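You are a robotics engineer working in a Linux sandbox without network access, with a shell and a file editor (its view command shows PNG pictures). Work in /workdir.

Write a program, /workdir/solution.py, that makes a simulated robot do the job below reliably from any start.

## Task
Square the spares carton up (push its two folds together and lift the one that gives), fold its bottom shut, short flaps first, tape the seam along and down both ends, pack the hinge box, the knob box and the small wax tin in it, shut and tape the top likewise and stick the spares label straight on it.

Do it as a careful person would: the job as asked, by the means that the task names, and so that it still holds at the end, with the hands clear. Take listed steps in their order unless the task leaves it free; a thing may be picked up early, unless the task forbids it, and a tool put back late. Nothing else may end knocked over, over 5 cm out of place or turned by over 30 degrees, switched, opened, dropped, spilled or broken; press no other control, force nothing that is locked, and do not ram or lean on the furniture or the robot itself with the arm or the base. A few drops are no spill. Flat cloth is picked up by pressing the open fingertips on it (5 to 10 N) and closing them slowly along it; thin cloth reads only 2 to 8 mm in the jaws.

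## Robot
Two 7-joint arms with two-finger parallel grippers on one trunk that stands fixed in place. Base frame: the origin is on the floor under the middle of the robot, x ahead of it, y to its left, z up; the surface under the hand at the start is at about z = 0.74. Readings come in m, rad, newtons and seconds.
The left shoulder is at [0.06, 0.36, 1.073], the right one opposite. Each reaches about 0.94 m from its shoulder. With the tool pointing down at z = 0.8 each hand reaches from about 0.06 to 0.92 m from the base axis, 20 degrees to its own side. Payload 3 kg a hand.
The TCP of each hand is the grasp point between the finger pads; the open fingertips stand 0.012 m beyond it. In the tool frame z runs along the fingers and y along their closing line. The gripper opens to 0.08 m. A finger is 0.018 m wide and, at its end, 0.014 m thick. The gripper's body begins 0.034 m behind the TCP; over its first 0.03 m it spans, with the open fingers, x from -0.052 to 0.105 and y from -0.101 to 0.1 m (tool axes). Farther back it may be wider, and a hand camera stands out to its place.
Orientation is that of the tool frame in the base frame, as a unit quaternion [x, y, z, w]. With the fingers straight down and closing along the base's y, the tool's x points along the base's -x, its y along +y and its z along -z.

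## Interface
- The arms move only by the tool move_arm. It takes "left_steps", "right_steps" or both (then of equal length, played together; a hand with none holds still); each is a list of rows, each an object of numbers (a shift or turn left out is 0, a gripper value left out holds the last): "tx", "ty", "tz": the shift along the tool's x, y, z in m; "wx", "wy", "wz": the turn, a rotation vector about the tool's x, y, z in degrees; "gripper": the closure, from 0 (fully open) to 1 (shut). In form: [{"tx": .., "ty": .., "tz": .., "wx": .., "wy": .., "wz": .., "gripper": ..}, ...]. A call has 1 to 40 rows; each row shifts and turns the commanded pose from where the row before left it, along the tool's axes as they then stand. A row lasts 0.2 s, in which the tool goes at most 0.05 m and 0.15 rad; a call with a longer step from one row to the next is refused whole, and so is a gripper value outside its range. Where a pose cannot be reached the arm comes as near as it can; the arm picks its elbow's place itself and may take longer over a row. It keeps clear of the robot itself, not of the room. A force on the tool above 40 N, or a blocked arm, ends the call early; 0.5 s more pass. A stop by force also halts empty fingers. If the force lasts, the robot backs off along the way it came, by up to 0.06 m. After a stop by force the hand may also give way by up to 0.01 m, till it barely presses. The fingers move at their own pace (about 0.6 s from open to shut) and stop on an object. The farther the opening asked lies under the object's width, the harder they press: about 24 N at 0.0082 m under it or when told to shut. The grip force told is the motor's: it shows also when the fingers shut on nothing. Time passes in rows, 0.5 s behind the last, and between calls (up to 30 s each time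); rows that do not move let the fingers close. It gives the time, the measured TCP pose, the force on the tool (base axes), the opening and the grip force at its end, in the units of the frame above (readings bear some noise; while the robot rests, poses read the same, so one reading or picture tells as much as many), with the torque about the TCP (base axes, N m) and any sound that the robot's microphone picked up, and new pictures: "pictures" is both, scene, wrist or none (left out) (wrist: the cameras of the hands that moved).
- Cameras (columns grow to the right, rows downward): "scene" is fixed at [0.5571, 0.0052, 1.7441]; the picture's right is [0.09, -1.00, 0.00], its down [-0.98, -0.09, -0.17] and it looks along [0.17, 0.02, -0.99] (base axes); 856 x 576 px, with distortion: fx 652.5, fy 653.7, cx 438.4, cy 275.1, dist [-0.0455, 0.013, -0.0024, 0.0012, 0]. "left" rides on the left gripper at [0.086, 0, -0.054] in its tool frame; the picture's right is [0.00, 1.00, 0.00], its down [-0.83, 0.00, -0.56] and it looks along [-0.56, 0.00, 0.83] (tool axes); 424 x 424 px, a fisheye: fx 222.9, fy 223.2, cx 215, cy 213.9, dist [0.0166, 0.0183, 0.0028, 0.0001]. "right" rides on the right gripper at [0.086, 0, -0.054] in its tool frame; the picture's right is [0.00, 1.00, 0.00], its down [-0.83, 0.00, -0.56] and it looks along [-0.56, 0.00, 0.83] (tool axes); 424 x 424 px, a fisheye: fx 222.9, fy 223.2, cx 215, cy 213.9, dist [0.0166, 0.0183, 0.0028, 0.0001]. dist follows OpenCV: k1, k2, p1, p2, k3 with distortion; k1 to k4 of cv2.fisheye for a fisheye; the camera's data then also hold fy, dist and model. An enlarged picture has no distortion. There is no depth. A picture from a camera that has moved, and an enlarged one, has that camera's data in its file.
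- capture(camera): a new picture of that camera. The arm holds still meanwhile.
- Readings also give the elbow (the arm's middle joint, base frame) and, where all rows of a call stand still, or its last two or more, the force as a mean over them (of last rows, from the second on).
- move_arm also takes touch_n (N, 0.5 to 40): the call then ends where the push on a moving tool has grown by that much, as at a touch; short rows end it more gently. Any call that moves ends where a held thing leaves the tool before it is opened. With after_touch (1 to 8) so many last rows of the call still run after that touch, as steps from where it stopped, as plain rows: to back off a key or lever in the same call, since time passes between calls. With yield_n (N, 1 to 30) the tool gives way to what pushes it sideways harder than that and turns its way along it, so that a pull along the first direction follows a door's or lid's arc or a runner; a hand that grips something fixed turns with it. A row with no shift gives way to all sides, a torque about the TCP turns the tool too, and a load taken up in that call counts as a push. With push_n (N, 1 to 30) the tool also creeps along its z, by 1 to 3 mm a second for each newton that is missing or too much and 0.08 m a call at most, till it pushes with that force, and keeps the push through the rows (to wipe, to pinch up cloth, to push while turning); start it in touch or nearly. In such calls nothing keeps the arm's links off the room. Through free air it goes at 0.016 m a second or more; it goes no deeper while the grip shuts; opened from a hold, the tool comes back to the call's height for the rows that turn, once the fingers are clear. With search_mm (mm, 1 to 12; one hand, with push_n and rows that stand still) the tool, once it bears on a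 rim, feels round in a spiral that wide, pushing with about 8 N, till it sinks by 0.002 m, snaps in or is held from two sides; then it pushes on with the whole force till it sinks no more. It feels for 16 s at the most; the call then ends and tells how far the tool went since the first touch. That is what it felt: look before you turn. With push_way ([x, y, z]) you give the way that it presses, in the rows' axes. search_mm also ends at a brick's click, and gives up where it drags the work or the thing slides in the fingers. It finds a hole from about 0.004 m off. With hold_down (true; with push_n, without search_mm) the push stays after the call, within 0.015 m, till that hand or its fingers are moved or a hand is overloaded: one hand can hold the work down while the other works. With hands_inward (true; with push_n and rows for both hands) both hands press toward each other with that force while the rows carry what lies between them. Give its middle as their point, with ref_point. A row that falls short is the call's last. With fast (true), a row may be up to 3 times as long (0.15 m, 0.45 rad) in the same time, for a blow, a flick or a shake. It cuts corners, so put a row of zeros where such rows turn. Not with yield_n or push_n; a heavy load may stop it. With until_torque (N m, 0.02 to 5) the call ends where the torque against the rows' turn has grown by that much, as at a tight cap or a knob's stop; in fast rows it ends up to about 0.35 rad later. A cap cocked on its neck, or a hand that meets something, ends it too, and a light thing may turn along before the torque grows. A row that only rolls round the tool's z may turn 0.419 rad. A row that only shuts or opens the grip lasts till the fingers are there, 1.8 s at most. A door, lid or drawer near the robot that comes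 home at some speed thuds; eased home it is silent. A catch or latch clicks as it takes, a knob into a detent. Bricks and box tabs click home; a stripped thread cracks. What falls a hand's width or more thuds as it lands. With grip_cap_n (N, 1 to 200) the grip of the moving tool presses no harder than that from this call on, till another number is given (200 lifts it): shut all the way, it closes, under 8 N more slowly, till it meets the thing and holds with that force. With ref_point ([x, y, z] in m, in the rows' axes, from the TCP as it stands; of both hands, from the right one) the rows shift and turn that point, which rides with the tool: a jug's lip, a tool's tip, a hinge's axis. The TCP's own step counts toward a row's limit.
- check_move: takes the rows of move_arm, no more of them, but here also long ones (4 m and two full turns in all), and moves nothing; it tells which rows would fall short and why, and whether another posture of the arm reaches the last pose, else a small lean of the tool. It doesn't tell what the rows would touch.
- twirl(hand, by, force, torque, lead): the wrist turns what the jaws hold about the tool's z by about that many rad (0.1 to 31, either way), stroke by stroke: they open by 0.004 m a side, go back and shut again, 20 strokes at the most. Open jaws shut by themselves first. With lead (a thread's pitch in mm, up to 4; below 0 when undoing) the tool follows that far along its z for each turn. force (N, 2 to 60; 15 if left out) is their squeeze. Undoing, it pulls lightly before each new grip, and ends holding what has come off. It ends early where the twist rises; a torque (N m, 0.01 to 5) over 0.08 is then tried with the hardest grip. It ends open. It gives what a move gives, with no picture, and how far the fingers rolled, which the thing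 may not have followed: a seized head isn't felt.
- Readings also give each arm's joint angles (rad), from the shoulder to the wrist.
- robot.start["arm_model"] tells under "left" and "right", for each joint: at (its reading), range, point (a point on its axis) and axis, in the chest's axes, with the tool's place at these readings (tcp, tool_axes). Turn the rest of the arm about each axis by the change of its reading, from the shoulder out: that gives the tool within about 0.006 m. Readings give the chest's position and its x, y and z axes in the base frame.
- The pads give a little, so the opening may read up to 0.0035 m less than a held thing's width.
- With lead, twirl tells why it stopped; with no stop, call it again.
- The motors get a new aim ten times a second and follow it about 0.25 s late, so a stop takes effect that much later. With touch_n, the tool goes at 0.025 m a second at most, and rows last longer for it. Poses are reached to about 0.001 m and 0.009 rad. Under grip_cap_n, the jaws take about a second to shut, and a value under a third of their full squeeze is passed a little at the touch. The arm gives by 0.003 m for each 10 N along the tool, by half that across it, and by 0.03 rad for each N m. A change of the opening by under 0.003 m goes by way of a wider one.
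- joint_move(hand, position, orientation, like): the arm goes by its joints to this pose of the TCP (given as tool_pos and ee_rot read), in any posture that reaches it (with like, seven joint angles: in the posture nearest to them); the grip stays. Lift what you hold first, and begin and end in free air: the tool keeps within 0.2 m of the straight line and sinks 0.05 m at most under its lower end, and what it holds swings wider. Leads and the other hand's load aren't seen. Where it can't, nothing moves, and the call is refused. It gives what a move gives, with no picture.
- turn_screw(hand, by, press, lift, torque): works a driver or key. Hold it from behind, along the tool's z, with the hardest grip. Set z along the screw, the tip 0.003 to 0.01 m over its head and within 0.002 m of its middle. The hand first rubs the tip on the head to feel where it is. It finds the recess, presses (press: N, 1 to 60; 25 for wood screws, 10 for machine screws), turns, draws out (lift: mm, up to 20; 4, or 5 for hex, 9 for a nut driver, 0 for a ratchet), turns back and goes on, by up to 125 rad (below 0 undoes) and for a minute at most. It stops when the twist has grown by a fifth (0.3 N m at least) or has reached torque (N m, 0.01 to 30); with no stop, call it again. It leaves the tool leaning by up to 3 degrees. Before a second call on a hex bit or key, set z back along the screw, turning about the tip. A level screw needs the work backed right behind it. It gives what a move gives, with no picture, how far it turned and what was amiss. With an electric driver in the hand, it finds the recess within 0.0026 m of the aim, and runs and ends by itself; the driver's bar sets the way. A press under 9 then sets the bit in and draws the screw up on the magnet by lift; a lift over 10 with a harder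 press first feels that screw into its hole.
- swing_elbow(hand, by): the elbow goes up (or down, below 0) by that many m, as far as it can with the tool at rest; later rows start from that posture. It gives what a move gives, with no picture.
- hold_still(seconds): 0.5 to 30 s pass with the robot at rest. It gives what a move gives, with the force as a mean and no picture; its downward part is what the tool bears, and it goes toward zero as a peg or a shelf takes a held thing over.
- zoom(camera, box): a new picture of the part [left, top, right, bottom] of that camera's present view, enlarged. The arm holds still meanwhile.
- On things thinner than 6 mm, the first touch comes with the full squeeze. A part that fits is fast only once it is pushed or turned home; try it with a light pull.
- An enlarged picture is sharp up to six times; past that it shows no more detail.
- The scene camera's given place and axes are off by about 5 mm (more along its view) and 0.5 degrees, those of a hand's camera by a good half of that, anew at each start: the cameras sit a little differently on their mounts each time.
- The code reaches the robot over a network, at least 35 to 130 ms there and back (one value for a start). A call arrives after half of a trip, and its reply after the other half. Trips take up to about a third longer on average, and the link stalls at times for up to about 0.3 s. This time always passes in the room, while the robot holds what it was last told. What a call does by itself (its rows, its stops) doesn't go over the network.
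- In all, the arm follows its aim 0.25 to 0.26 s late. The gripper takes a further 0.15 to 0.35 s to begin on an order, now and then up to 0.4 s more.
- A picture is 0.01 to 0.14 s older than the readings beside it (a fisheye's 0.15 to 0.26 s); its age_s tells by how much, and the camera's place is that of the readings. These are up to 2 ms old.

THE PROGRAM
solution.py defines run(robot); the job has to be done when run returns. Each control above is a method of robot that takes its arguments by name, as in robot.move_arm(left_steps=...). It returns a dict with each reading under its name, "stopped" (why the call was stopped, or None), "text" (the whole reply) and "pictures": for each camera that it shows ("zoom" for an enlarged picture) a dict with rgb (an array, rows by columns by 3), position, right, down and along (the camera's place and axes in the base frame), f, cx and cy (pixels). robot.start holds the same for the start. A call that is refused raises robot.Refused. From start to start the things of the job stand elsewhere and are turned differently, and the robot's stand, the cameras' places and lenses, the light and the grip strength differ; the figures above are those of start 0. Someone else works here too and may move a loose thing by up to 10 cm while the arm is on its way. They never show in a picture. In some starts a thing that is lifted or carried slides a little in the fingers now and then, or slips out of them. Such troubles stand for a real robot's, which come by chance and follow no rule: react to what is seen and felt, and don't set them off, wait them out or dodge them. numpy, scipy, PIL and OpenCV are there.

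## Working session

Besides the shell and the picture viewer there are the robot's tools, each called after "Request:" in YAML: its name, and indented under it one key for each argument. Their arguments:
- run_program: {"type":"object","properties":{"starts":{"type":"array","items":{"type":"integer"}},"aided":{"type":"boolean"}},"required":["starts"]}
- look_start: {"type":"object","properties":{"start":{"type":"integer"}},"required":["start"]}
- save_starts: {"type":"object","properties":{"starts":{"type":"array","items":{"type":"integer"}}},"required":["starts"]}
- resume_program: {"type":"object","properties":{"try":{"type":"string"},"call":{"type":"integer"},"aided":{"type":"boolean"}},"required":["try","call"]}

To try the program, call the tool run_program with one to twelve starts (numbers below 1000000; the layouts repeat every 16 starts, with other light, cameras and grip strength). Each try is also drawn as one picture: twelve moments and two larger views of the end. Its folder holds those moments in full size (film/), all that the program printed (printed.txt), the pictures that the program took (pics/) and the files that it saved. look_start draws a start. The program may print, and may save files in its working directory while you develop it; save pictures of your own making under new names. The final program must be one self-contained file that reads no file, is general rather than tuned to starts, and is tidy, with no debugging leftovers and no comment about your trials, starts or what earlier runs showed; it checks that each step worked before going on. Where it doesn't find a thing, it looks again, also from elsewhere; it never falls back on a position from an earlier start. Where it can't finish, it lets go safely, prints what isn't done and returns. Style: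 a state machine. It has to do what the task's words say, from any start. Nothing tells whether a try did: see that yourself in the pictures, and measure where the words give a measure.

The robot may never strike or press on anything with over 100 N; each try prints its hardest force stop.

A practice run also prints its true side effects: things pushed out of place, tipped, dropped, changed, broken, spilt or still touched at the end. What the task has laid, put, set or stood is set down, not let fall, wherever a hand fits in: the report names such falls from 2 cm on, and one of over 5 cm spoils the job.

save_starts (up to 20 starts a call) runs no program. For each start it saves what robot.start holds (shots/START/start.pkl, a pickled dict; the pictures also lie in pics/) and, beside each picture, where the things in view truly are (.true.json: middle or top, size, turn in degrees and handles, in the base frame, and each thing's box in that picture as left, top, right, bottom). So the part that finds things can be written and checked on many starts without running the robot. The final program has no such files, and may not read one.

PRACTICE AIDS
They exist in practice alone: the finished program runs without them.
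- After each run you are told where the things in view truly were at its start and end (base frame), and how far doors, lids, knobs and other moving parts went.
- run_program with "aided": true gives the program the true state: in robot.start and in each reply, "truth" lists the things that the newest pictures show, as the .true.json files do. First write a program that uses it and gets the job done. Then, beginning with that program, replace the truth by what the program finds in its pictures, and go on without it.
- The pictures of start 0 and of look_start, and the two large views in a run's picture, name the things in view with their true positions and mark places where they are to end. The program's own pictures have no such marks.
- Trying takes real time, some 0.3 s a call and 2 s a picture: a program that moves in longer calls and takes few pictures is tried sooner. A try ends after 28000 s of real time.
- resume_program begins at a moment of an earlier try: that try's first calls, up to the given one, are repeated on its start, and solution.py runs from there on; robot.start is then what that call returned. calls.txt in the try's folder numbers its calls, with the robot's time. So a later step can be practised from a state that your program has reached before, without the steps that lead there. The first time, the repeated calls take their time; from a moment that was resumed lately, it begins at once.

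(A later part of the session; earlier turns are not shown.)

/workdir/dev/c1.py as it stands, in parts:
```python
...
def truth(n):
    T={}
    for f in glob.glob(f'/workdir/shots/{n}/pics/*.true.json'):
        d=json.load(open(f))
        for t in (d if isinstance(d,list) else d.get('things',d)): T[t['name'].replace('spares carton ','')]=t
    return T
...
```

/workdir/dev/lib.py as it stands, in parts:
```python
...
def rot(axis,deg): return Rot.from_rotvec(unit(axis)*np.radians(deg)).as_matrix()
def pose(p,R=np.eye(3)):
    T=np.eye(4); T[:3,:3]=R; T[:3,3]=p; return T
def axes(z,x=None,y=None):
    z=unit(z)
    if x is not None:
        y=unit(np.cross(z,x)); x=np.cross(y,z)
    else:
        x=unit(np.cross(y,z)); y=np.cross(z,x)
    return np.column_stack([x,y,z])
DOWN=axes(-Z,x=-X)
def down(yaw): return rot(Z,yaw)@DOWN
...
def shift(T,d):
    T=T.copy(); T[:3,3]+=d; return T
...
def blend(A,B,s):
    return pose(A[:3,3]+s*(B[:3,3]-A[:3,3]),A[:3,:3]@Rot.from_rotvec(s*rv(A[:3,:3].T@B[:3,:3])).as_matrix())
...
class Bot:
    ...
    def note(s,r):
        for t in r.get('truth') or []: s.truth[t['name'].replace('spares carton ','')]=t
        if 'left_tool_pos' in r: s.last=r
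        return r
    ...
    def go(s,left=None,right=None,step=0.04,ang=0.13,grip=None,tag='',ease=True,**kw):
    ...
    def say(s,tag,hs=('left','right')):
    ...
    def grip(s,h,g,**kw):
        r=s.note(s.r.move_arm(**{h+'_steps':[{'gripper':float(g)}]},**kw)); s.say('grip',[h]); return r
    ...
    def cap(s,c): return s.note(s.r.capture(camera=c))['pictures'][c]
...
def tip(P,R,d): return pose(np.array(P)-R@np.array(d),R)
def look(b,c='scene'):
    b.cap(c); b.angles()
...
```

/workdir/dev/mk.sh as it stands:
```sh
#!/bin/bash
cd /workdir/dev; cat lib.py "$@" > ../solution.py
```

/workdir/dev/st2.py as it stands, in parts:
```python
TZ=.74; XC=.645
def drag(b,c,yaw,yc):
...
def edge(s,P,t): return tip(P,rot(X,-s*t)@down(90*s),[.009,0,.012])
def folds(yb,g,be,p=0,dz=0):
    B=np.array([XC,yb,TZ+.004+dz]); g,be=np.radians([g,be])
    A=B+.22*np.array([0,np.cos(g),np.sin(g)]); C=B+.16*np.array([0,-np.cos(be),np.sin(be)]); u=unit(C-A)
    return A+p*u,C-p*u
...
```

Request:
run_program:
  starts: [12,3]
  aided: true

```text
start 12: the program ran to its end; ended at 29 s after 19 calls; force stops 0; side effects: none; picture: runs/012_start12/film.png
truly, at the start (base frame, m): hinge box middle [0.693, 0.389, 0.755], turned 103.0 degrees; spares carton inside top [0.655, 0.1, 0.823], turned -90.0 degrees; knob box middle [0.89, 0.248, 0.758], turned -3.0 degrees; small wax tin middle [0.846, 0.375, 0.757], turned -157.0 degrees; spares label middle [0.815, -0.3, 0.815], turned -90.0 degrees; red tape gun middle [0.635, -0.366, 0.769], turned 82.0 degrees; spares carton back bottom flap middle [0.609, -0.06, 0.751], turned to 0.0 degrees (shut 90.0, open 0.0); spares carton back wall middle [0.7, -0.06, 0.751], turned to 178.0 degrees (shut 90.0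, open 0.0); label feeder middle [0.841, -0.3, 0.777], turned -90.0 degrees; spares carton back top flap middle [0.791, -0.06, 0.751], turned to 0.0 degrees (shut 90.0, open 0.0); spares carton left bottom flap middle [0.613, 0.13, 0.748], turned to 0.0 degrees (shut 90.0, open 0.0); spares carton front bottom flap middle [0.609, 0.1, 0.742], turned to 0.0 degrees (shut 90.0, open 0.0); spares carton left wall middle [0.7, 0.13, 0.748], turned to 2.0 degrees (shut 90.0, open 0.0)
truly, at the end (base frame, m): spares carton middle [0.691, 0.296, 0.764], turned -90.0 degrees; hinge box middle [0.693, 0.389, 0.755], turned 103.0 degrees; spares carton inside top [0.646, 0.28, 0.844], turned -90.0 degrees; knob box middle [0.89, 0.248, 0.758], turned -3.0 degrees; small wax tin middle [0.846, 0.375, 0.757], turned -157.0 degrees; spares label middle [0.815, -0.3, 0.815], turned -90.0 degrees; spares carton left bottom flap middle [0.603, 0.337, 0.833], turned to 0.3 degrees (shut 90.0, open 0.0); spares carton left wall middle [0.691, 0.338, 0.833], turned to 44.6 degrees (shut 90.0, open 0.0); spares carton right bottom flap middle [0.603, 0.12, 0.786], turned to -0.0 degrees (shut 90.0, open 0.0); spares carton right wall middle [0.691, 0.12, 0.786], turned to 44.6 degrees (shut 90.0, open 0.0); spares carton back wall middle [0.691, 0.161, 0.855], turned to 135.4 degrees (shut 90.0, open 0.0); spares carton back bottom flap middle [0.6, 0.161, 0.855], turned to 0.4 degrees (shut 90.0, open 0.0); spares carton left top flap middle [0.778, 0.338, 0.833], turned to 0.0 degrees (shut 90.0, open 0.0); spares carton right top flap middle [0.778, 0.12, 0.786], turned to 0.0 degrees (shut 90.0, open 0.0); spares carton front bottom flap middle [0.6, 0.296, 0.764], turned to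 -0.0 degrees (shut 90.0, open 0.0); spares carton back top flap middle [0.782, 0.161, 0.855], turned to -0.0 degrees (shut 90.0, open 0.0)
truly, parts that move: spares carton back bottom flap turns from 90 (shut) to 0 (open) degrees: 0 at the start, 0 to 0.4 on the way, 0.4 at the end; spares carton back wall turns from 90 (shut) to 0 (open) degrees: 178 at the start, 60 to 178 on the way, 135.4 at the end; spares carton back top flap turns from 90 (shut) to 0 (open) degrees: 0 at the start, 0 to 0 on the way, -0 at the end; spares carton left bottom flap turns from 90 (shut) to 0 (open) degrees: 0 at the start, 0 to 0.3 on the way, 0.3 at the end; spares carton front bottom flap turns from 90 (shut) to 0 (open) degrees: 0 at the start, 0 to 0.1 on the way, -0 at the end; spares carton left wall turns from 90 (shut) to 0 (open) degrees: 2 at the start, 2 to 120 on the way, 44.6 at the end; spares carton left top flap turns from 90 (shut) to 0 (open) degrees: 0 at the start, 0 to 0 on the way, 0 at the end; spares carton front top flap turns from 90 (shut) to 0 (open) degrees: 0 at the start, 0 to 0 on the way, 0 at the end
[3] l:[0.655 0.155 0.794] e[-0. -0. -0.] 0.2d F[ 0.6 -0.7 0.1] w39.9 r:[ 0.654 -0.115 0.794] e[-1. 0. -0.] 0.2d F[ 0.2 -0.1 0.7] w40.1
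[5] press l:[0.654 0.154 0.762] e[-1. -1. 3.] 0.5d F[-1.3 -0.9 7.4] w39.9 r:[ 0.655 -0.115 0.765] e[ 0. -0. 4.] 0.2d F[-2.3 -1.7 6. ] w39.8
[7] drag l:[0.646 0.178 0.762] e[ 1. -2. 3.] 0.4d F[-0.1 -2. 5.2] w39.9 r:[ 0.647 -0.09 0.765] e[ 2. -1. 4.] 0.2d F[ 0.7 -3.1 4.8] w40.2
[8] l:[0.645 0.18 0.794] e[-0. -1. -1.] 0.2d F[ 0.1 -0.4 0.2] w39.9 r:[ 0.645 -0.089 0.795] e[-0. 1. 0.] 0.2d F[ 0.2 -1.6 -0.7] w40.2
[10] l:[0.646 0.256 0.788] e[ 1. -1. -1.] 0.3d F[0.8 0.6 0.2] w39.9 r:[ 0.645 -0.168 0.795] e[-0. -0. -0.] 0.2d F[ 0.7 0.5 -0.9] w40.2
[12] down l:[0.645 0.257 0.754] e[-0. -0. -0.] 0.2d F[-0.2 -0.5 0.5] w39.9 r:[ 0.645 -0.167 0.76 ] e[ 0. 1. -1.] 0.1d F[ 0.5 -0.5 -0.3] w40.2
[14] squeeze l:[0.646 0.244 0.754] e[ 1. 10. -1.] 1.4d F[-0.6 20.1 1.7] w39.9 r:[ 0.647 -0.154 0.761] e[ 2. -11. 1.] 1.6d F[ -0.1 -19.4 1.3] w40.2
[16] pop l:[0.646 0.242 0.784] e[ 1. 10. 0.] 1.3d F[-0.5 19. 0.5] w40.2 r:[ 0.647 -0.154 0.759] e[ 2. -10. -1.] 1.6d F[ -0.1 -19.3 -0.4] w39.9
    bbf=0 btf=0 bw=170 fbf=0 ftf=-0 lbf=0 ltf=0 lw=10
[19] 55 l:[0.646 0.273 0.869] e[ 1. 2. -0.] 0.3d F[1.4 4.6 0.4] w40.0 r:[ 0.645 -0.086 0.812] e[ 0. -2. 0.] 0.4d F[-0.1 -4.5 -0.1] w39.5
    bbf=0 btf=0 bw=124 fbf=0 ftf=-0 lbf=0 ltf=0 lw=56
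[22] 118 l:[0.645 0.238 0.967] e[-0. 0. -0.] 0.2d F[0.2 2. 2. ] w40.0 r:[0.646 0.048 0.845] e[ 1. 0. -1.] 0.3d F[ 0.1 -3.5 0. ] w39.5
    bbf=0 btf=0 bw=60 fbf=0 ftf=-0 lbf=0 ltf=0 lw=120
[24] lower l:[0.646 0.24 0.968] e[1. 1. 0.] 0.3d F[0.4 1.3 3.5] w40.0 r:[0.645 0.014 0.772] e[-0. 0. -0.] 0.3d F[-0.5 -0.7 -1. ] w39.5
    bbf=0 btf=0 bw=90 fbf=0 ftf=-0 lbf=0 ltf=0 lw=90 rbf=-0 rtf=-0 rw=90
[27] left off l:[0.646 0.299 0.967] e[ 1. -0. -1.] 0.2d F[-0.5 0.1 0.7] w40.0
    bbf=0 btf=-0 bw=135 fbf=-0 ftf=0 lbf=0 ltf=0 lw=45 rbf=-0 rtf=0 rw=45
[29] right off r:[ 0.645 -0.027 0.772] e[-0. 0. 0.] 0.2d F[ 0.6 -0.1 0.4] w39.5
    bbf=0 btf=-0 bw=135 fbf=-0 ftf=0 lbf=0 ltf=0 lw=45 rbf=-0 rtf=0 rw=45
{'name': 'spares carton inside', 'top': [0.646, 0.28, 0.844], 'size': [0.208, 0.148], 'yaw': -90.0} {'name': 'spares carton back wall', 'centre': [0.691, 0.161, 0.855], 'moves': 'turns', 'axis': [-1.0, 0.0, 0.0], 'pivot': [0.691, 0.054, 0.831], 'now': 135.4, 'shut_open': [90.0, 0.0]}

start 3: the program ran to its end; ended at 29 s after 19 calls; force stops 0; side effects: none; picture: runs/012_start3/film.png
truly, at the start (base frame, m): hinge box middle [0.779, 0.282, 0.755], turned 172.0 degrees; spares carton inside top [0.655, 0.0, 0.823], turned -90.0 degrees; knob box middle [0.597, 0.29, 0.758], turned -70.0 degrees; small wax tin middle [0.757, 0.182, 0.757], turned 26.0 degrees; spares label middle [0.815, -0.4, 0.815], turned -90.0 degrees; spares carton back bottom flap middle [0.609, -0.16, 0.751], turned to 0.0 degrees (shut 90.0, open 0.0); spares carton left bottom flap middle [0.613, 0.03, 0.748], turned to 0.0 degrees (shut 90.0, open 0.0); red tape gun middle [0.635, -0.466, 0.769], turned 82.0 degrees; spares carton back wall middle [0.7, -0.16, 0.751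], turned to 178.0 degrees (shut 90.0, open 0.0); spares carton front bottom flap middle [0.609, 0.0, 0.742], turned to 0.0 degrees (shut 90.0, open 0.0); spares carton left wall middle [0.7, 0.03, 0.748], turned to 2.0 degrees (shut 90.0, open 0.0); spares carton back top flap middle [0.791, -0.16, 0.751], turned to 0.0 degrees (shut 90.0, open 0.0); label feeder middle [0.841, -0.4, 0.777], turned -90.0 degrees
truly, at the end (base frame, m): spares carton middle [0.68, 0.184, 0.791], turned -89.0 degrees; hinge box middle [0.779, 0.282, 0.755], turned 172.0 degrees; spares carton inside top [0.637, 0.146, 0.864], turned -89.0 degrees; knob box middle [0.597, 0.29, 0.758], turned -70.0 degrees; small wax tin middle [0.757, 0.182, 0.757], turned 26.0 degrees; spares label middle [0.815, -0.4, 0.815], turned -90.0 degrees; spares carton left wall middle [0.68, 0.205, 0.864], turned to 41.2 degrees (shut 90.0, open 0.0); spares carton left bottom flap middle [0.592, 0.203, 0.864], turned to 0.3 degrees (shut 90.0, open 0.0); spares carton right wall middle [0.684, 0.007, 0.761], turned to 41.2 degrees (shut 90.0, open 0.0); spares carton right bottom flap middle [0.597, 0.006, 0.762], turned to 0.7 degrees (shut 90.0, open 0.0); spares carton left top flap middle [0.767, 0.206, 0.864], turned to 0.0 degrees (shut 90.0, open 0.0); spares carton back wall middle [0.684, 0.028, 0.834], turned to 138.8 degrees (shut 90.0, open 0.0); spares carton back bottom flap middle [0.592, 0.026, 0.834], turned to 0.4 degrees (shut 90.0, open 0.0); spares carton front bottom flap middle [0.589, 0.182, 0.792], turned to 0.4 degrees (shut 90.0, open 0.0); spares carton right top flap middle [0.772, 0.01, 0.761], turned to 0.4 degrees (shut 90.0, open 0.0); spares carton back top flap middle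 [0.775, 0.03, 0.834], turned to 0.0 degrees (shut 90.0, open 0.0)
truly, parts that move: spares carton back bottom flap turns from 90 (shut) to 0 (open) degrees: 0 at the start, 0 to 0.4 on the way, 0.4 at the end; spares carton left bottom flap turns from 90 (shut) to 0 (open) degrees: 0 at the start, 0 to 0.3 on the way, 0.3 at the end; spares carton back wall turns from 90 (shut) to 0 (open) degrees: 178 at the start, 59.7 to 178 on the way, 138.8 at the end; spares carton front bottom flap turns from 90 (shut) to 0 (open) degrees: 0 at the start, 0 to 0.4 on the way, 0.4 at the end; spares carton left wall turns from 90 (shut) to 0 (open) degrees: 2 at the start, 2 to 120.3 on the way, 41.2 at the end; spares carton back top flap turns from 90 (shut) to 0 (open) degrees: 0 at the start, 0 to 0 on the way, 0 at the end; spares carton left top flap turns from 90 (shut) to 0 (open) degrees: 0 at the start, 0 to 0 on the way, 0 at the end; spares carton front top flap turns from 90 (shut) to 0 (open) degrees: 0 at the start, 0 to 0.2 on the way, 0.2 at the end
[4] l:[0.654 0.056 0.795] e[-1. 1. 0.] 0.3d F[-0.7 0.3 -0.2] w40.0 r:[ 0.656 -0.215 0.795] e[1. 0. 0.] 0.2d F[-0.8 0.7 0.7] w40.0
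[5] press l:[0.656 0.055 0.761] e[1. 0. 3.] 0.3d F[-3. 1.6 6.3] w40.0 r:[ 0.657 -0.216 0.765] e[ 2. -1. 4.] 0.1d F[-1.9 -1.3 6.3] w40.0
[7] drag l:[0.646 0.08 0.762] e[ 1. -1. 3.] 0.5d F[ 0.2 -1.4 5.7] w40.0 r:[ 0.648 -0.192 0.765] e[ 3. -2. 4.] 0.2d F[ 1.2 -1.9 5.3] w40.0
[8] l:[0.646 0.081 0.795] e[0. 1. 0.] 0.2d F[-0.1 0.4 0.3] w40.0 r:[ 0.644 -0.189 0.795] e[-1. 1. 0.] 0.2d F[ 0.4 0.2 -0.6] w40.0
[10] l:[0.646 0.156 0.789] e[ 0. -1. -0.] 0.2d F[ 0.4 -0.5 0.3] w40.0 r:[ 0.646 -0.265 0.795] e[ 1. 2. -0.] 0.4d F[-0.6 -0.1 1. ] w40.0
[12] down l:[0.645 0.157 0.754] e[ 0. -0. -0.] 0.3d F[ 0. -0.9 -0.1] w40.0 r:[ 0.645 -0.267 0.76 ] e[-0. 0. -1.] 0.2d F[-0.1 0. 0.6] w40.0
[14] squeeze l:[0.648 0.144 0.754] e[ 2. 11. -1.] 1.5d F[ 0.3 19.9 1.3] w40.1 r:[ 0.646 -0.254 0.76 ] e[ 1. -10. -0.] 1.1d F[ 0. -19.2 0.6] w40.0
[16] pop l:[0.647 0.142 0.784] e[ 2. 10. -0.] 1.5d F[-0.6 19. 0.5] w39.6 r:[ 0.647 -0.254 0.76 ] e[ 2. -11. -1.] 1.3d F[ -1.3 -19.9 -0.6] w40.0
    bbf=0 btf=0 bw=170 fbf=0 ftf=0 lbf=0 ltf=0 lw=10
[19] 55 l:[0.646 0.173 0.869] e[ 1. 2. -0.] 0.5d F[0.4 4. 0.1] w39.6 r:[ 0.646 -0.186 0.81 ] e[ 1. -3. -2.] 0.4d F[-0.4 -3.3 -0.8] w40.0
    bbf=0 btf=0 bw=125 fbf=0 ftf=-0 lbf=0 ltf=0 lw=55 rbf=-0
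[22] 118 l:[0.645 0.138 0.967] e[-0. 0. 0.] 0.2d F[-0.3 1.9 1.1] w39.6 r:[ 0.645 -0.052 0.845] e[-0. 1. -0.] 0.4d F[-0.1 -0.4 -1.9] w40.0
    bbf=0 btf=0 bw=60 fbf=0 ftf=-0 lbf=0 ltf=0 lw=120 rbf=-0 rw=120
[24] lower l:[0.645 0.139 0.968] e[-0. 1. 0.] 0.3d F[-0.2 1.3 1.8] w39.6 r:[ 0.645 -0.088 0.772] e[ 0. -1. -0.] 0.3d F[-0.3 -0.7 -1.6] w40.0
    bbf=0 btf=0 bw=90 fbf=0 ftf=-0 lbf=0 ltf=0 lw=90 rbf=-0 rw=90
[27] left off l:[0.645 0.2 0.969] e[0. 0. 1.] 0.2d F[-0.9 0.9 0.3] w39.6
    bbf=0 btf=0 bw=138 fbf=0 ftf=0 lbf=0 ltf=0 lw=42 rbf=1 rw=42
[29] right off r:[ 0.645 -0.128 0.771] e[-0. -1. -1.] 0.3d F[ 0.2 -0.3 0.3] w40.0
    bbf=0 btf=0 bw=139 fbf=0 ftf=0 lbf=0 ltf=0 lw=41 rbf=1 rw=42
{'name': 'spares carton inside', 'top': [0.637, 0.146, 0.864], 'size': [0.208, 0.148], 'yaw': -89.0} {'name': 'spares carton back wall', 'centre': [0.684, 0.028, 0.834], 'moves': 'turns', 'axis': [-1.0, -0.02, 0.0], 'pivot': [0.686, -0.069, 0.783], 'now': 138.8, 'shut_open': [90.0, 0.0]}
```

```bash
cd /workdir; ls -la --time-style=full-iso runs/01[23]*/pics | head -70 | cut -c30-
```

```text
96 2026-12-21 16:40:26.897558018 +0000 .
96 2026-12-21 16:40:35.628086252 +0000 ..
69 1970-01-01 00:00:00.000000000 +0000 000_left.json
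79 1970-01-01 00:00:00.000000000 +0000 000_left.png
71 1970-01-01 00:00:00.000000000 +0000 000_right.json
36 1970-01-01 00:00:00.000000000 +0000 000_right.png
77 1970-01-01 00:00:00.000000000 +0000 000_scene.json
17 1970-01-01 00:00:00.000000000 +0000 000_scene.png
77 1970-01-01 00:00:00.000000000 +0000 011_scene.json
58 1970-01-01 00:00:00.000000000 +0000 011_scene.png
77 1970-01-01 00:00:00.000000000 +0000 013_scene.json
83 1970-01-01 00:00:00.000000000 +0000 013_scene.png
76 1970-01-01 00:00:00.000000000 +0000 015_scene.json
89 1970-01-01 00:00:00.000000000 +0000 015_scene.png
77 1970-01-01 00:00:00.000000000 +0000 017_scene.json
23 1970-01-01 00:00:00.000000000 +0000 017_scene.png
77 1970-01-01 00:00:00.000000000 +0000 019_scene.json
18 1970-01-01 00:00:00.000000000 +0000 019_scene.png
77 1970-01-01 00:00:00.000000000 +0000 021_scene.json
81 1970-01-01 00:00:00.000000000 +0000 021_scene.png



96 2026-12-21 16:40:28.066194550 +0000 .
96 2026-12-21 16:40:36.504086283 +0000 ..
71 1970-01-01 00:00:00.000000000 +0000 000_left.json
12 1970-01-01 00:00:00.000000000 +0000 000_left.png
73 1970-01-01 00:00:00.000000000 +0000 000_right.json
09 1970-01-01 00:00:00.000000000 +0000 000_right.png
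77 1970-01-01 00:00:00.000000000 +0000 000_scene.json
40 1970-01-01 00:00:00.000000000 +0000 000_scene.png
77 1970-01-01 00:00:00.000000000 +0000 011_scene.json
40 1970-01-01 00:00:00.000000000 +0000 011_scene.png
77 1970-01-01 00:00:00.000000000 +0000 013_scene.json
51 1970-01-01 00:00:00.000000000 +0000 013_scene.png
77 1970-01-01 00:00:00.000000000 +0000 015_scene.json
50 1970-01-01 00:00:00.000000000 +0000 015_scene.png
77 1970-01-01 00:00:00.000000000 +0000 017_scene.json
85 1970-01-01 00:00:00.000000000 +0000 017_scene.png
75 1970-01-01 00:00:00.000000000 +0000 019_scene.json
55 1970-01-01 00:00:00.000000000 +0000 019_scene.png
76 1970-01-01 00:00:00.000000000 +0000 021_scene.json
21 1970-01-01 00:00:00.000000000 +0000 021_scene.png
```

```bash
cd /workdir/dev; cat > st3.py <<'E'
def open_up(b,yc,top=(62,58),hold=0):
    A=np.array([XC,yc+.19,TZ+.003]); C=np.array([XC,yc-.19,TZ+.0095])
    b.verbose=False
    b.go(left=edge(1,A+[0,.012,.035],5),right=edge(-1,C+[0,-.012,.035],7),grip=.5)
    b.go(left=edge(1,A+[0,.012,0],5),right=edge(-1,C+[0,-.012,0],7),step=.008,tag='down')
    b.go(left=edge(1,A+[0,-.012,0],5),right=edge(-1,C+[0,.012,0],7),step=.004,tag='squeeze')
    b.go(left=edge(1,A+[0,-.013,.03],5),right=edge(-1,C+[0,.012,0],7),step=.004,tag='pop')
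    b.verbose=True
    def seq(rows,tag):
        W=[(folds(yc+dy,g,be,p),tl,tr) for dy,g,be,p,tl,tr in rows]
        b.go(left=[edge(1,w[0][0],w[1]) for w in W],right=[edge(-1,w[0][1],w[2]) for w in W],step=.014,tag=tag); look(b)
    g,be=top
    seq([(-.03,11,6,.007,5,12),(-.03,15,13,.005,10,20),(-.03,21,21,.004,16,28),(-.03,28,28,.003,22,35),(-.03,36,35,.002,28,40),(-.03,45,43,.002,33,44),(-.03,54,50,.002,38,45),(-.03,g,be,.002,45,45)],'top')
    for k in range(hold): b.note(b.r.hold_still(seconds=3)); b.say('hold')
    seq([(-.04,50,52,.001,35,45),(-.06,35,50,.001,28,45)],'85'); b.note(b.r.hold_still(seconds=1.5)); b.say('hold')
    seq([(-.08,20,50,.001,24,45),(-.09,5,50,.001,22,45)],'lower')
    A,C=folds(yc-.09,5,50)
    b.go(right=edge(-1,C+[0,-.06,-.01],45),step=.008,tag='right off'); look(b)
    b.go(left=edge(1,A+[0,.03,0],22),step=.008,tag='left off')
    b.go(left=pose([.6,yc+.3,1.05],down(90)),right=pose([.55,yc-.25,1.0],down(-90))); look(b)
def stand(b):
    t=b.truth['back bottom flap']; H=np.array([XC+.0,t['centre'][1],t['centre'][2]]); H[0]=t['pivot'][0]; E=H-.08*X; print(t)
    def hand(p): return rot(Y,p-90)@down(-90)
    R=hand(45); zt=R[:,2]; up=np.array([zt[0],0,-zt[2]])
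    G=pose(E+.013*zt+.022*up,R)
    b.go(right=[shift(G,[-.06,0,.08]),shift(G,[-.06,0,0])],grip=.3); b.go(right=G,step=.015,tag='in')
    b.grip('right',1); look(b)
    F=np.array([H[0]+.18,H[1],TZ])
    def at(a):
        R=hand(45+a/2); return pose(F+rot(Y,a)@(H-F)-.14*a/90*X-.067*R[:,2],R)
    b.go(right=[at(a) for a in (0,10,20,30,45)],step=.02,tag='45'); look(b)
    b.go(right=[at(a) for a in (60,75,90)],step=.02,tag='90'); look(b)
    b.grip('right',.3); look(b)
    b.go(right=shift(at(90),[0,0,.08])); look(b)
def run(robot):
    b=Bot(robot); i=b.truth['inside']; R=rot(Z,i['yaw']+90); c=np.array(i['top'])+R@[0,-.08,0]; c[2]=.7525
    yc=c[1]+.025; b.verbose=False
    drag(b,c,i['yaw']+90,yc)
    if yc>0: open_up(b,yc,hold=4)
    else: open_up(b,yc,top=(70,70))
    stand(b)
E
./mk.sh st2.py st3.py
```

```text
(no output)
```

Request:
run_program:
  starts: [12,3]
  aided: true

```text
start 12: the program ran to its end; ended at 63 s after 36 calls; force stops 0; side effects: sp carton back bottom is still touched; picture: runs/013_start12/film.png
truly, at the start (base frame, m): hinge box middle [0.693, 0.389, 0.755], turned 103.0 degrees; spares carton inside top [0.655, 0.1, 0.823], turned -90.0 degrees; knob box middle [0.89, 0.248, 0.758], turned -3.0 degrees; small wax tin middle [0.846, 0.375, 0.757], turned -157.0 degrees; spares label middle [0.815, -0.3, 0.815], turned -90.0 degrees; red tape gun middle [0.635, -0.366, 0.769], turned 82.0 degrees; spares carton back bottom flap middle [0.609, -0.06, 0.751], turned to 0.0 degrees (shut 90.0, open 0.0); spares carton back wall middle [0.7, -0.06, 0.751], turned to 178.0 degrees (shut 90.0, open 0.0); label feeder middle [0.841, -0.3, 0.777], turned -90.0 degrees; spares carton back top flap middle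 [0.791, -0.06, 0.751], turned to 0.0 degrees (shut 90.0, open 0.0); spares carton left bottom flap middle [0.613, 0.13, 0.748], turned to 0.0 degrees (shut 90.0, open 0.0); spares carton front bottom flap middle [0.609, 0.1, 0.742], turned to 0.0 degrees (shut 90.0, open 0.0); spares carton left wall middle [0.7, 0.13, 0.748], turned to 2.0 degrees (shut 90.0, open 0.0)
truly, at the end (base frame, m): spares carton middle [0.699, 0.069, 0.87], turned -91.0 degrees; hinge box middle [0.693, 0.389, 0.755], turned 103.0 degrees; spares carton inside top [0.775, 0.068, 0.925], turned -91.0 degrees; knob box middle [0.89, 0.248, 0.758], turned -3.0 degrees; small wax tin middle [0.846, 0.375, 0.757], turned -157.0 degrees; spares label middle [0.815, -0.3, 0.815], turned -90.0 degrees; spares carton back bottom flap middle [0.823, -0.03, 0.978], turned to -9.2 degrees (shut 90.0, open 0.0); spares carton right bottom flap middle [0.75, -0.092, 0.965], turned to -0.0 degrees (shut 90.0, open 0.0); spares carton back wall middle [0.828, -0.03, 0.887], turned to 127.3 degrees (shut 90.0, open 0.0); spares carton right wall middle [0.761, -0.092, 0.878], turned to 52.7 degrees (shut 90.0, open 0.0); spares carton front bottom flap middle [0.688, 0.069, 0.961], turned to -0.0 degrees (shut 90.0, open 0.0); spares carton left bottom flap middle [0.755, 0.131, 0.965], turned to 0.3 degrees (shut 90.0, open 0.0); spares carton left wall middle [0.766, 0.131, 0.879], turned to 52.7 degrees (shut 90.0, open 0.0); spares carton back top flap middle [0.84, -0.03, 0.796], turned to -0.3 degrees (shut 90.0, open 0.0); spares carton right top flap middle [0.773, -0.091, 0.792], turned to 1.3 degrees (shut 90.0, open 0.0); spares carton front top flap middle [0.712, 0.069, 0.78], turned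 to 1.8 degrees (shut 90.0, open 0.0)
truly, parts that move: spares carton back bottom flap turns from 90 (shut) to 0 (open) degrees: 0 at the start, -32.2 to 0.4 on the way, -9.2 at the end; spares carton back wall turns from 90 (shut) to 0 (open) degrees: 178 at the start, 57.9 to 178 on the way, 127.3 at the end; spares carton back top flap turns from 90 (shut) to 0 (open) degrees: 0 at the start, -0.3 to 0 on the way, -0.3 at the end; spares carton left bottom flap turns from 90 (shut) to 0 (open) degrees: 0 at the start, 0 to 0.3 on the way, 0.3 at the end; spares carton front bottom flap turns from 90 (shut) to 0 (open) degrees: 0 at the start, 0 to 0.1 on the way, -0 at the end; spares carton left wall turns from 90 (shut) to 0 (open) degrees: 2 at the start, 2 to 122.1 on the way, 52.7 at the end; spares carton left top flap turns from 90 (shut) to 0 (open) degrees: 0 at the start, -1.6 to 0 on the way, -1.4 at the end; spares carton front top flap turns from 90 (shut) to 0 (open) degrees: 0 at the start, 0 to 5.8 on the way, 1.8 at the end
old l:[0.645 0.132 0.94 ] e[-0. 0. -0.] 0.2d F[0.7 1.2 0. ] w40.0 r:[ 0.646 -0.083 0.882] e[ 1. 0. -0.] 0.4d F[-0.6 -1.2 -0.6] w40.0
[34] hold l:[0.645 0.132 0.94 ] e[-0. 0. -0.] 0.2d F[ 0.1 1.2 -0.7] w40.0 r:[ 0.646 -0.083 0.882] e[ 1. 0. -0.] 0.4d F[-0.2 -1. -0.2] w40.0
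[37] 85 l:[0.645 0.179 0.875] e[-0. 1. -2.] 0.2d F[-0.9 0.8 0.3] w40.0 r:[ 0.645 -0.132 0.869] e[ 0. -1. -0.] 0.5d F[ 0.6 -1.4 0. ] w40.0
    bbf=0 btf=0 bw=95 fbf=0 ftf=0 lbf=0 ltf=0 lw=85 rbf=-0 rtf=-0
[39] hold l:[0.645 0.179 0.875] e[ 0. 1. -1.] 0.2d F[ 0.7 1.1 -0.1] w40.0 r:[ 0.645 -0.132 0.869] e[ 0. -0. 0.] 0.5d F[-0.5 -1.4 1.1] w40.0
[41] lower l:[0.646 0.187 0.771] e[ 1. 1. -0.] 0.3d F[-0.3 1.8 -0.4] w40.0 r:[ 0.645 -0.162 0.869] e[ 0. -1. 0.] 0.5d F[ 0.3 -2.6 2.6] w40.0
    bbf=0 btf=0 bw=124 fbf=0 ftf=0 lbf=0 ltf=0 lw=56 rbf=-0 rtf=-0 rw=56
[44] right off r:[ 0.646 -0.223 0.858] e[ 1. -1. -0.] 0.5d F[-0.6 -1.1 -0.4] w40.0
    bbf=0 btf=0 bw=125 fbf=0 ftf=0 lbf=0 ltf=0 lw=55 rbf=-0 rtf=-0 rw=55
[46] left off l:[0.645 0.217 0.771] e[ 0. 0. -0.] 0.3d F[ 0.1 1. -0.6] w40.0
[48] l:[0.601 0.345 1.05 ] e[1. 0. 0.] 0.3d F[-0.2 0.4 -0.2] w40.0 r:[ 0.551 -0.204 1. ] e[ 1. 1. -0.] 0.3d F[-1. -0.1 -0.4] w40.0
    bbf=0 btf=0 bw=124 fbf=-0 ftf=0 lbf=0 ltf=0 lw=56 rbf=-0 rtf=-0 rw=56
{'name': 'spares carton back bottom flap', 'centre': [0.602, -0.031, 0.878], 'handles': [[0.57, -0.067, 0.878]], 'moves': 'turns', 'axis': [0.01, -1.0, 0.0], 'pivot': [0.642, -0.03, 0.878], 'now': 0.4, 'shut_open': [90.0, 0.0]}
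[52] r:[ 0.526 -0.03 0.885] e[-1. 1. 1.] 0.4d F[-0.1 1.2 -0.9] w56.0
[54] in r:[ 0.587 -0.031 0.885] e[0. 0. 0.] 0.2d F[ 0. 1.3 -0.3] w56.0
[55] grip r:[ 0.587 -0.031 0.884] e[ 0. -0. 0.] 0.7d F[ 0.4 -0.5 1.2] w3.1
    bbf=-32 btf=-0 bw=156 fbf=-0 ftf=3 lbf=0 ltf=-2 lw=24 rbf=-0 rtf=2 rw=24
[58] 45 r:[ 0.696 -0.031 1.027] e[-1. 0. 1.] 0.4d F[ 0.1 -0.6 -0.7] w3.1
    bbf=-16 btf=-0 bw=125 fbf=-0 ftf=3 lbf=0 ltf=-1 lw=55 rbf=-0 rtf=1 rw=55
[61] 90 r:[ 0.799 -0.03 1.006] e[-21. 1. 19.] 4.5d F[0.3 0.1 2. ] w3.1
  RESYNC right [-2.52 -1.21  2.34  0.44  0.72  1.53  1.88]
    bbf=-6 btf=-0 bw=128 fbf=-0 ftf=6 lbf=0 ltf=-1 lw=52 rbf=-0 rtf=1 rw=52
[62] grip r:[ 0.799 -0.03 1.004] e[-0. 0. -2.] 0.2d F[0.2 0. 0.1] w56.6
    bbf=-9 btf=-0 bw=127 fbf=-0 ftf=2 lbf=0 ltf=-1 lw=53 rbf=-0 rtf=1 rw=53
[63] r:[ 0.799 -0.03 1.005] e[-21. 1. -62.] 4.5d F[-0.6 -0.7 0.4] w56.6
  RESYNC right [-2.52 -1.21  2.35  0.45  0.7   1.53  1.88]
    bbf=-9 btf=-0 bw=127 fbf=-0 ftf=2 lbf=0 ltf=-1 lw=53 rbf=-0 rtf=1 rw=53

start 3: the program ran to its end; ended at 50 s after 32 calls; force stops 0; side effects: none; picture: runs/013_start3/film.png
truly, at the start (base frame, m): hinge box middle [0.779, 0.282, 0.755], turned 172.0 degrees; spares carton inside top [0.655, 0.0, 0.823], turned -90.0 degrees; knob box middle [0.597, 0.29, 0.758], turned -70.0 degrees; small wax tin middle [0.757, 0.182, 0.757], turned 26.0 degrees; spares label middle [0.815, -0.4, 0.815], turned -90.0 degrees; spares carton back bottom flap middle [0.609, -0.16, 0.751], turned to 0.0 degrees (shut 90.0, open 0.0); spares carton left bottom flap middle [0.613, 0.03, 0.748], turned to 0.0 degrees (shut 90.0, open 0.0); red tape gun middle [0.635, -0.466, 0.769], turned 82.0 degrees; spares carton back wall middle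 [0.7, -0.16, 0.751], turned to 178.0 degrees (shut 90.0, open 0.0); spares carton front bottom flap middle [0.609, 0.0, 0.742], turned to 0.0 degrees (shut 90.0, open 0.0); spares carton left wall middle [0.7, 0.03, 0.748], turned to 2.0 degrees (shut 90.0, open 0.0); spares carton back top flap middle [0.791, -0.16, 0.751], turned to 0.0 degrees (shut 90.0, open 0.0); label feeder middle [0.841, -0.4, 0.777], turned -90.0 degrees
truly, at the end (base frame, m): spares carton middle [0.691, -0.023, 0.871], turned -93.0 degrees; hinge box middle [0.779, 0.282, 0.755], turned 172.0 degrees; spares carton inside top [0.773, -0.027, 0.916], turned -93.0 degrees; knob box middle [0.597, 0.29, 0.758], turned -70.0 degrees; small wax tin middle [0.757, 0.182, 0.757], turned 26.0 degrees; spares label middle [0.815, -0.4, 0.815], turned -90.0 degrees; spares carton back bottom flap middle [0.824, -0.126, 0.962], turned to -8.3 degrees (shut 90.0, open 0.0); spares carton right bottom flap middle [0.748, -0.186, 0.959], turned to -0.0 degrees (shut 90.0, open 0.0); spares carton back wall middle [0.818, -0.126, 0.871], turned to 127.3 degrees (shut 90.0, open 0.0); spares carton right wall middle [0.748, -0.186, 0.871], turned to 52.7 degrees (shut 90.0, open 0.0); spares carton front bottom flap middle [0.691, -0.023, 0.963], turned to 0.1 degrees (shut 90.0, open 0.0); spares carton left bottom flap middle [0.761, 0.036, 0.959], turned to 0.3 degrees (shut 90.0, open 0.0); spares carton left wall middle [0.761, 0.036, 0.871], turned to 52.7 degrees (shut 90.0, open 0.0); spares carton back top flap middle [0.818, -0.126, 0.78], turned to -0.3 degrees (shut 90.0, open 0.0); spares carton right top flap middle [0.749, -0.185, 0.784], turned to 1.3 degrees (shut 90.0, open 0.0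); spares carton front top flap middle [0.692, -0.024, 0.78], turned to 1.6 degrees (shut 90.0, open 0.0)
truly, parts that move: spares carton back bottom flap turns from 90 (shut) to 0 (open) degrees: 0 at the start, -31.5 to 0.4 on the way, -8.3 at the end; spares carton left bottom flap turns from 90 (shut) to 0 (open) degrees: 0 at the start, 0 to 0.3 on the way, 0.3 at the end; spares carton back wall turns from 90 (shut) to 0 (open) degrees: 178 at the start, 45 to 178 on the way, 127.3 at the end; spares carton front bottom flap turns from 90 (shut) to 0 (open) degrees: 0 at the start, 0 to 0.1 on the way, 0.1 at the end; spares carton left wall turns from 90 (shut) to 0 (open) degrees: 2 at the start, 2 to 135 on the way, 52.7 at the end; spares carton back top flap turns from 90 (shut) to 0 (open) degrees: 0 at the start, -0.3 to 0 on the way, -0.3 at the end; spares carton left top flap turns from 90 (shut) to 0 (open) degrees: 0 at the start, -1.7 to 0 on the way, -1.1 at the end; spares carton front top flap turns from 90 (shut) to 0 (open) degrees: 0 at the start, 0 to 3.2 on the way, 1.6 at the end
[21] top l:[0.648 0.012 0.956] e[3. 9. 4.] 1.3d F[-0.5 17. 5.8] w40.0 r:[ 0.647 -0.162 0.894] e[ 2. -9. -3.] 1.1d F[ -0.9 -17.3 -6.6] w40.1
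    bbf=0 btf=0 bw=45 fbf=0 ftf=0 lbf=0 ltf=0 lw=135 rbf=-0 rtf=-0 rw=135
[23] 85 l:[0.645 0.078 0.877] e[0. 0. 0.] 0.2d F[-0.4 4.4 2.1] w40.1 r:[ 0.646 -0.232 0.868] e[ 1. 0. -0.] 0.1d F[-0.2 -1. 0.9] w40.1
    bbf=0 btf=0 bw=94 fbf=0 ftf=0 lbf=0 ltf=0 lw=86 rbf=-0 rtf=-0 rw=86
[26] hold l:[0.645 0.078 0.877] e[0. 0. 0.] 0.2d F[-0.5 2.9 1.6] w40.1 r:[ 0.646 -0.232 0.868] e[ 1. 0. -0.] 0.1d F[-0.6 -1.7 1.3] w40.1
[28] lower l:[0.646 0.088 0.771] e[ 1. 2. -0.] 0.2d F[ 0.5 2.2 -0.7] w40.1 r:[ 0.646 -0.263 0.868] e[ 0. -1. -0.] 0.2d F[-0.1 -2.4 2. ] w40.1
    bbf=0 btf=0 bw=125 fbf=0 ftf=-0 lbf=0 ltf=0 lw=55 rbf=-0 rtf=-0 rw=86
[31] right off r:[ 0.645 -0.323 0.859] e[-0. -1. 1.] 0.2d F[ 0.6 0.2 -0.3] w40.1
    bbf=0 btf=0 bw=125 fbf=0 ftf=-0 lbf=0 ltf=0 lw=55 rbf=-0 rtf=-0 rw=86
[33] left off l:[0.645 0.118 0.77 ] e[-0. 1. -1.] 0.2d F[-0.6 -0.4 0.2] w40.1
[35] l:[0.6 0.246 1.05 ] e[-0. 2. 0.] 0.1d F[-0.3 0.7 -0.1] w40.1 r:[ 0.551 -0.305 1. ] e[ 1. 0. -0.] 0.4d F[-0.1 -0.5 -0.6] w40.1
    bbf=0 btf=0 bw=124 fbf=0 ftf=0 lbf=0 ltf=0 lw=56 rbf=-0 rtf=-0 rw=56
{'name': 'spares carton back bottom flap', 'centre': [0.602, -0.125, 0.878], 'handles': [[0.57, -0.161, 0.877]], 'moves': 'turns', 'axis': [0.01, -1.0, 0.0], 'pivot': [0.642, -0.125, 0.878], 'now': 0.4, 'shut_open': [90.0, 0.0]}
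[38] r:[ 0.527 -0.124 0.885] e[1. 1. 0.] 0.2d F[-0.3 -0.1 -0.4] w55.7
[40] in r:[ 0.586 -0.125 0.885] e[-1. 0. 1.] 0.3d F[ 0.3 -0.7 -0.2] w55.7
[41] grip r:[ 0.586 -0.125 0.885] e[-1. 0. 1.] 0.6d F[0.5 0. 1.1] w3.1
    bbf=-32 btf=-0 bw=157 fbf=0 ftf=3 lbf=0 ltf=-2 lw=23 rbf=-0 rtf=2 rw=23
[44] 45 r:[ 0.697 -0.124 1.027] e[0. 1. 1.] 0.4d F[-0.4 -0.9 -0.5] w3.1
    bbf=-16 btf=-0 bw=125 fbf=0 ftf=2 lbf=0 ltf=-1 lw=55 rbf=-0 rtf=2 rw=23
[47] 90 r:[ 0.821 -0.127 0.989] e[ 1. -2. 2.] 0.2d F[1. 0.6 3.4] w3.1
    bbf=-0 btf=-0 bw=130 fbf=0 ftf=3 lbf=0 ltf=-1 lw=50 rbf=-0 rtf=1 rw=50
[49] grip r:[ 0.821 -0.126 0.987] e[ 1. -1. 0.] 0.3d F[-0.1 0.1 -0.5] w56.3
    bbf=-8 btf=-0 bw=127 fbf=0 ftf=2 lbf=0 ltf=-1 lw=53 rbf=-0 rtf=1 rw=53
[50] r:[ 0.818 -0.126 1.009] e[ -3. -2. -58.] 0.2d F[-0.2 -0.3 -0.1] w56.3
  RESYNC right [-2.66 -1.19  2.4   0.44  0.68  1.61  1.75]
    bbf=-8 btf=-0 bw=127 fbf=0 ftf=2 lbf=0 ltf=-1 lw=53 rbf=-0 rtf=1 rw=53
```

```bash
cd /workdir
cd dev; cat > st4.py <<'E'
HL=.182; HS=.1785
def Kf(x,y,yaw): return pose([x,y,TZ],rot(Z,yaw))
def hold(be,xh=0,hl=HL):
    R=rot(X,be)@DOWN; return pose(np.array([xh,-.0818,hl])-.062*R[:,2],R)
def pusher(th,ph,r,s=.10,t=25,end=1,hs=HS,off=0):
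    th,ph=np.radians([th,ph]); w=np.array([np.cos(th),np.sin(th),0]); n=end*np.array([np.sin(th),-np.cos(th),0])
    Q=np.array([.11*end,-.08,hs])+s*w+r*(np.cos(ph)*Z-np.sin(ph)*n)+(.0035+off)*(np.cos(ph)*n+np.sin(ph)*Z)
    t=np.radians(t); R=axes(-Z*np.cos(t)-n*np.sin(t),x=w); sg=-np.sign(R[:,1]@n)
    return tip(Q,R,[0,sg*.054,.012])
def stand(b,K):
    t=b.truth['back bottom flap']; H=np.array([t['pivot'][0],t['centre'][1],t['centre'][2]]); E=H-.08*X
    def hand(p): return rot(Y,p-90)@down(90)
    R=hand(45); zt=R[:,2]; up=np.array([-zt[2],0,zt[0]])
    G=pose(E+.018*zt+.022*up,R)
    b.go(right=[shift(G,[-.06,0,.08]),shift(G,[-.06,0,0])],grip=.3); b.go(right=G,step=.015,tag='in')
    b.grip('right',1)
    F=np.array([H[0]+.181,H[1],TZ]); dx=K[0,3]+.08-(F[0]+H[2]-TZ)
    def at(a):
        R=hand(45+a/2); return pose(F+rot(Y,a)@(H-F)+dx*a/90*X-.062*R[:,2],R)
    b.go(right=[at(a) for a in (0,10,20,30,45,60,75,90)],step=.025,tag='90')
def run(robot):
    b=Bot(robot); look(b); K=Kf(.64,-.05,45)
    stand(b,K)
    K0=Kf(.64,b.cmd['right'][1,3],90)
    b.go(right=[blend(K0,K,s)@hold(25*s) for s in (.25,.5,.75,1)],step=.025,tag='yaw'); look(b)
    T=K@pusher(53,0,.045,off=.02)
    b.go(left=[shift(T,[0,0,.08]),T],grip=0,tag='P'); look(b); print(b.truth['left bottom flap'],b.truth['back bottom flap'])
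    b.go(left=[K@pusher(th,ph,.045) for th,ph in ((53,0),(60,10),(75,14),(90,16))],step=.01,tag='sq'); look(b)
    for phs in ((25,35,45),(60,75),(90,),(105,118)):
        b.go(left=[K@pusher(90,ph,.045) for ph in phs],step=.008,tag=str(phs)); look(b)
    b.cap('left')
    b.go(left=[K@pusher(90,ph,.045) for ph in (105,90,70)]+[shift(K@pusher(90,70,.045),[0,0,.06])],step=.012,tag='off'); look(b)
    b.note(robot.hold_still(seconds=3)); look(b); b.cap('left')
E
./mk.sh st2.py st4.py; sed -n 15,30p ../runs/013_start3/calls.txt | cut -c1-150
```

```text
15 28.2 s capture
16 30.8 s move_arm
17 30.8 s capture
18 32.6 s move_arm
19 35.3 s move_arm
20 35.4 s capture
21 38.3 s move_arm
22 40.0 s move_arm
23 41.4 s move_arm
24 41.4 s capture
25 44.4 s move_arm
26 44.5 s capture
27 47.0 s move_arm
28 47.0 s capture
29 48.6 s move_arm
30 48.6 s capture
```

```bash
cd /workdir/dev; sed -i 's/^    stand(b,K)/    b.go(right=pose([.5,-.2,1.0],down(0)),left=pose([.6,.3,1.05],down(0))); stand(b,K)/' st4.py; ./mk.sh st2.py st4.py
```

```text
(no output)
```

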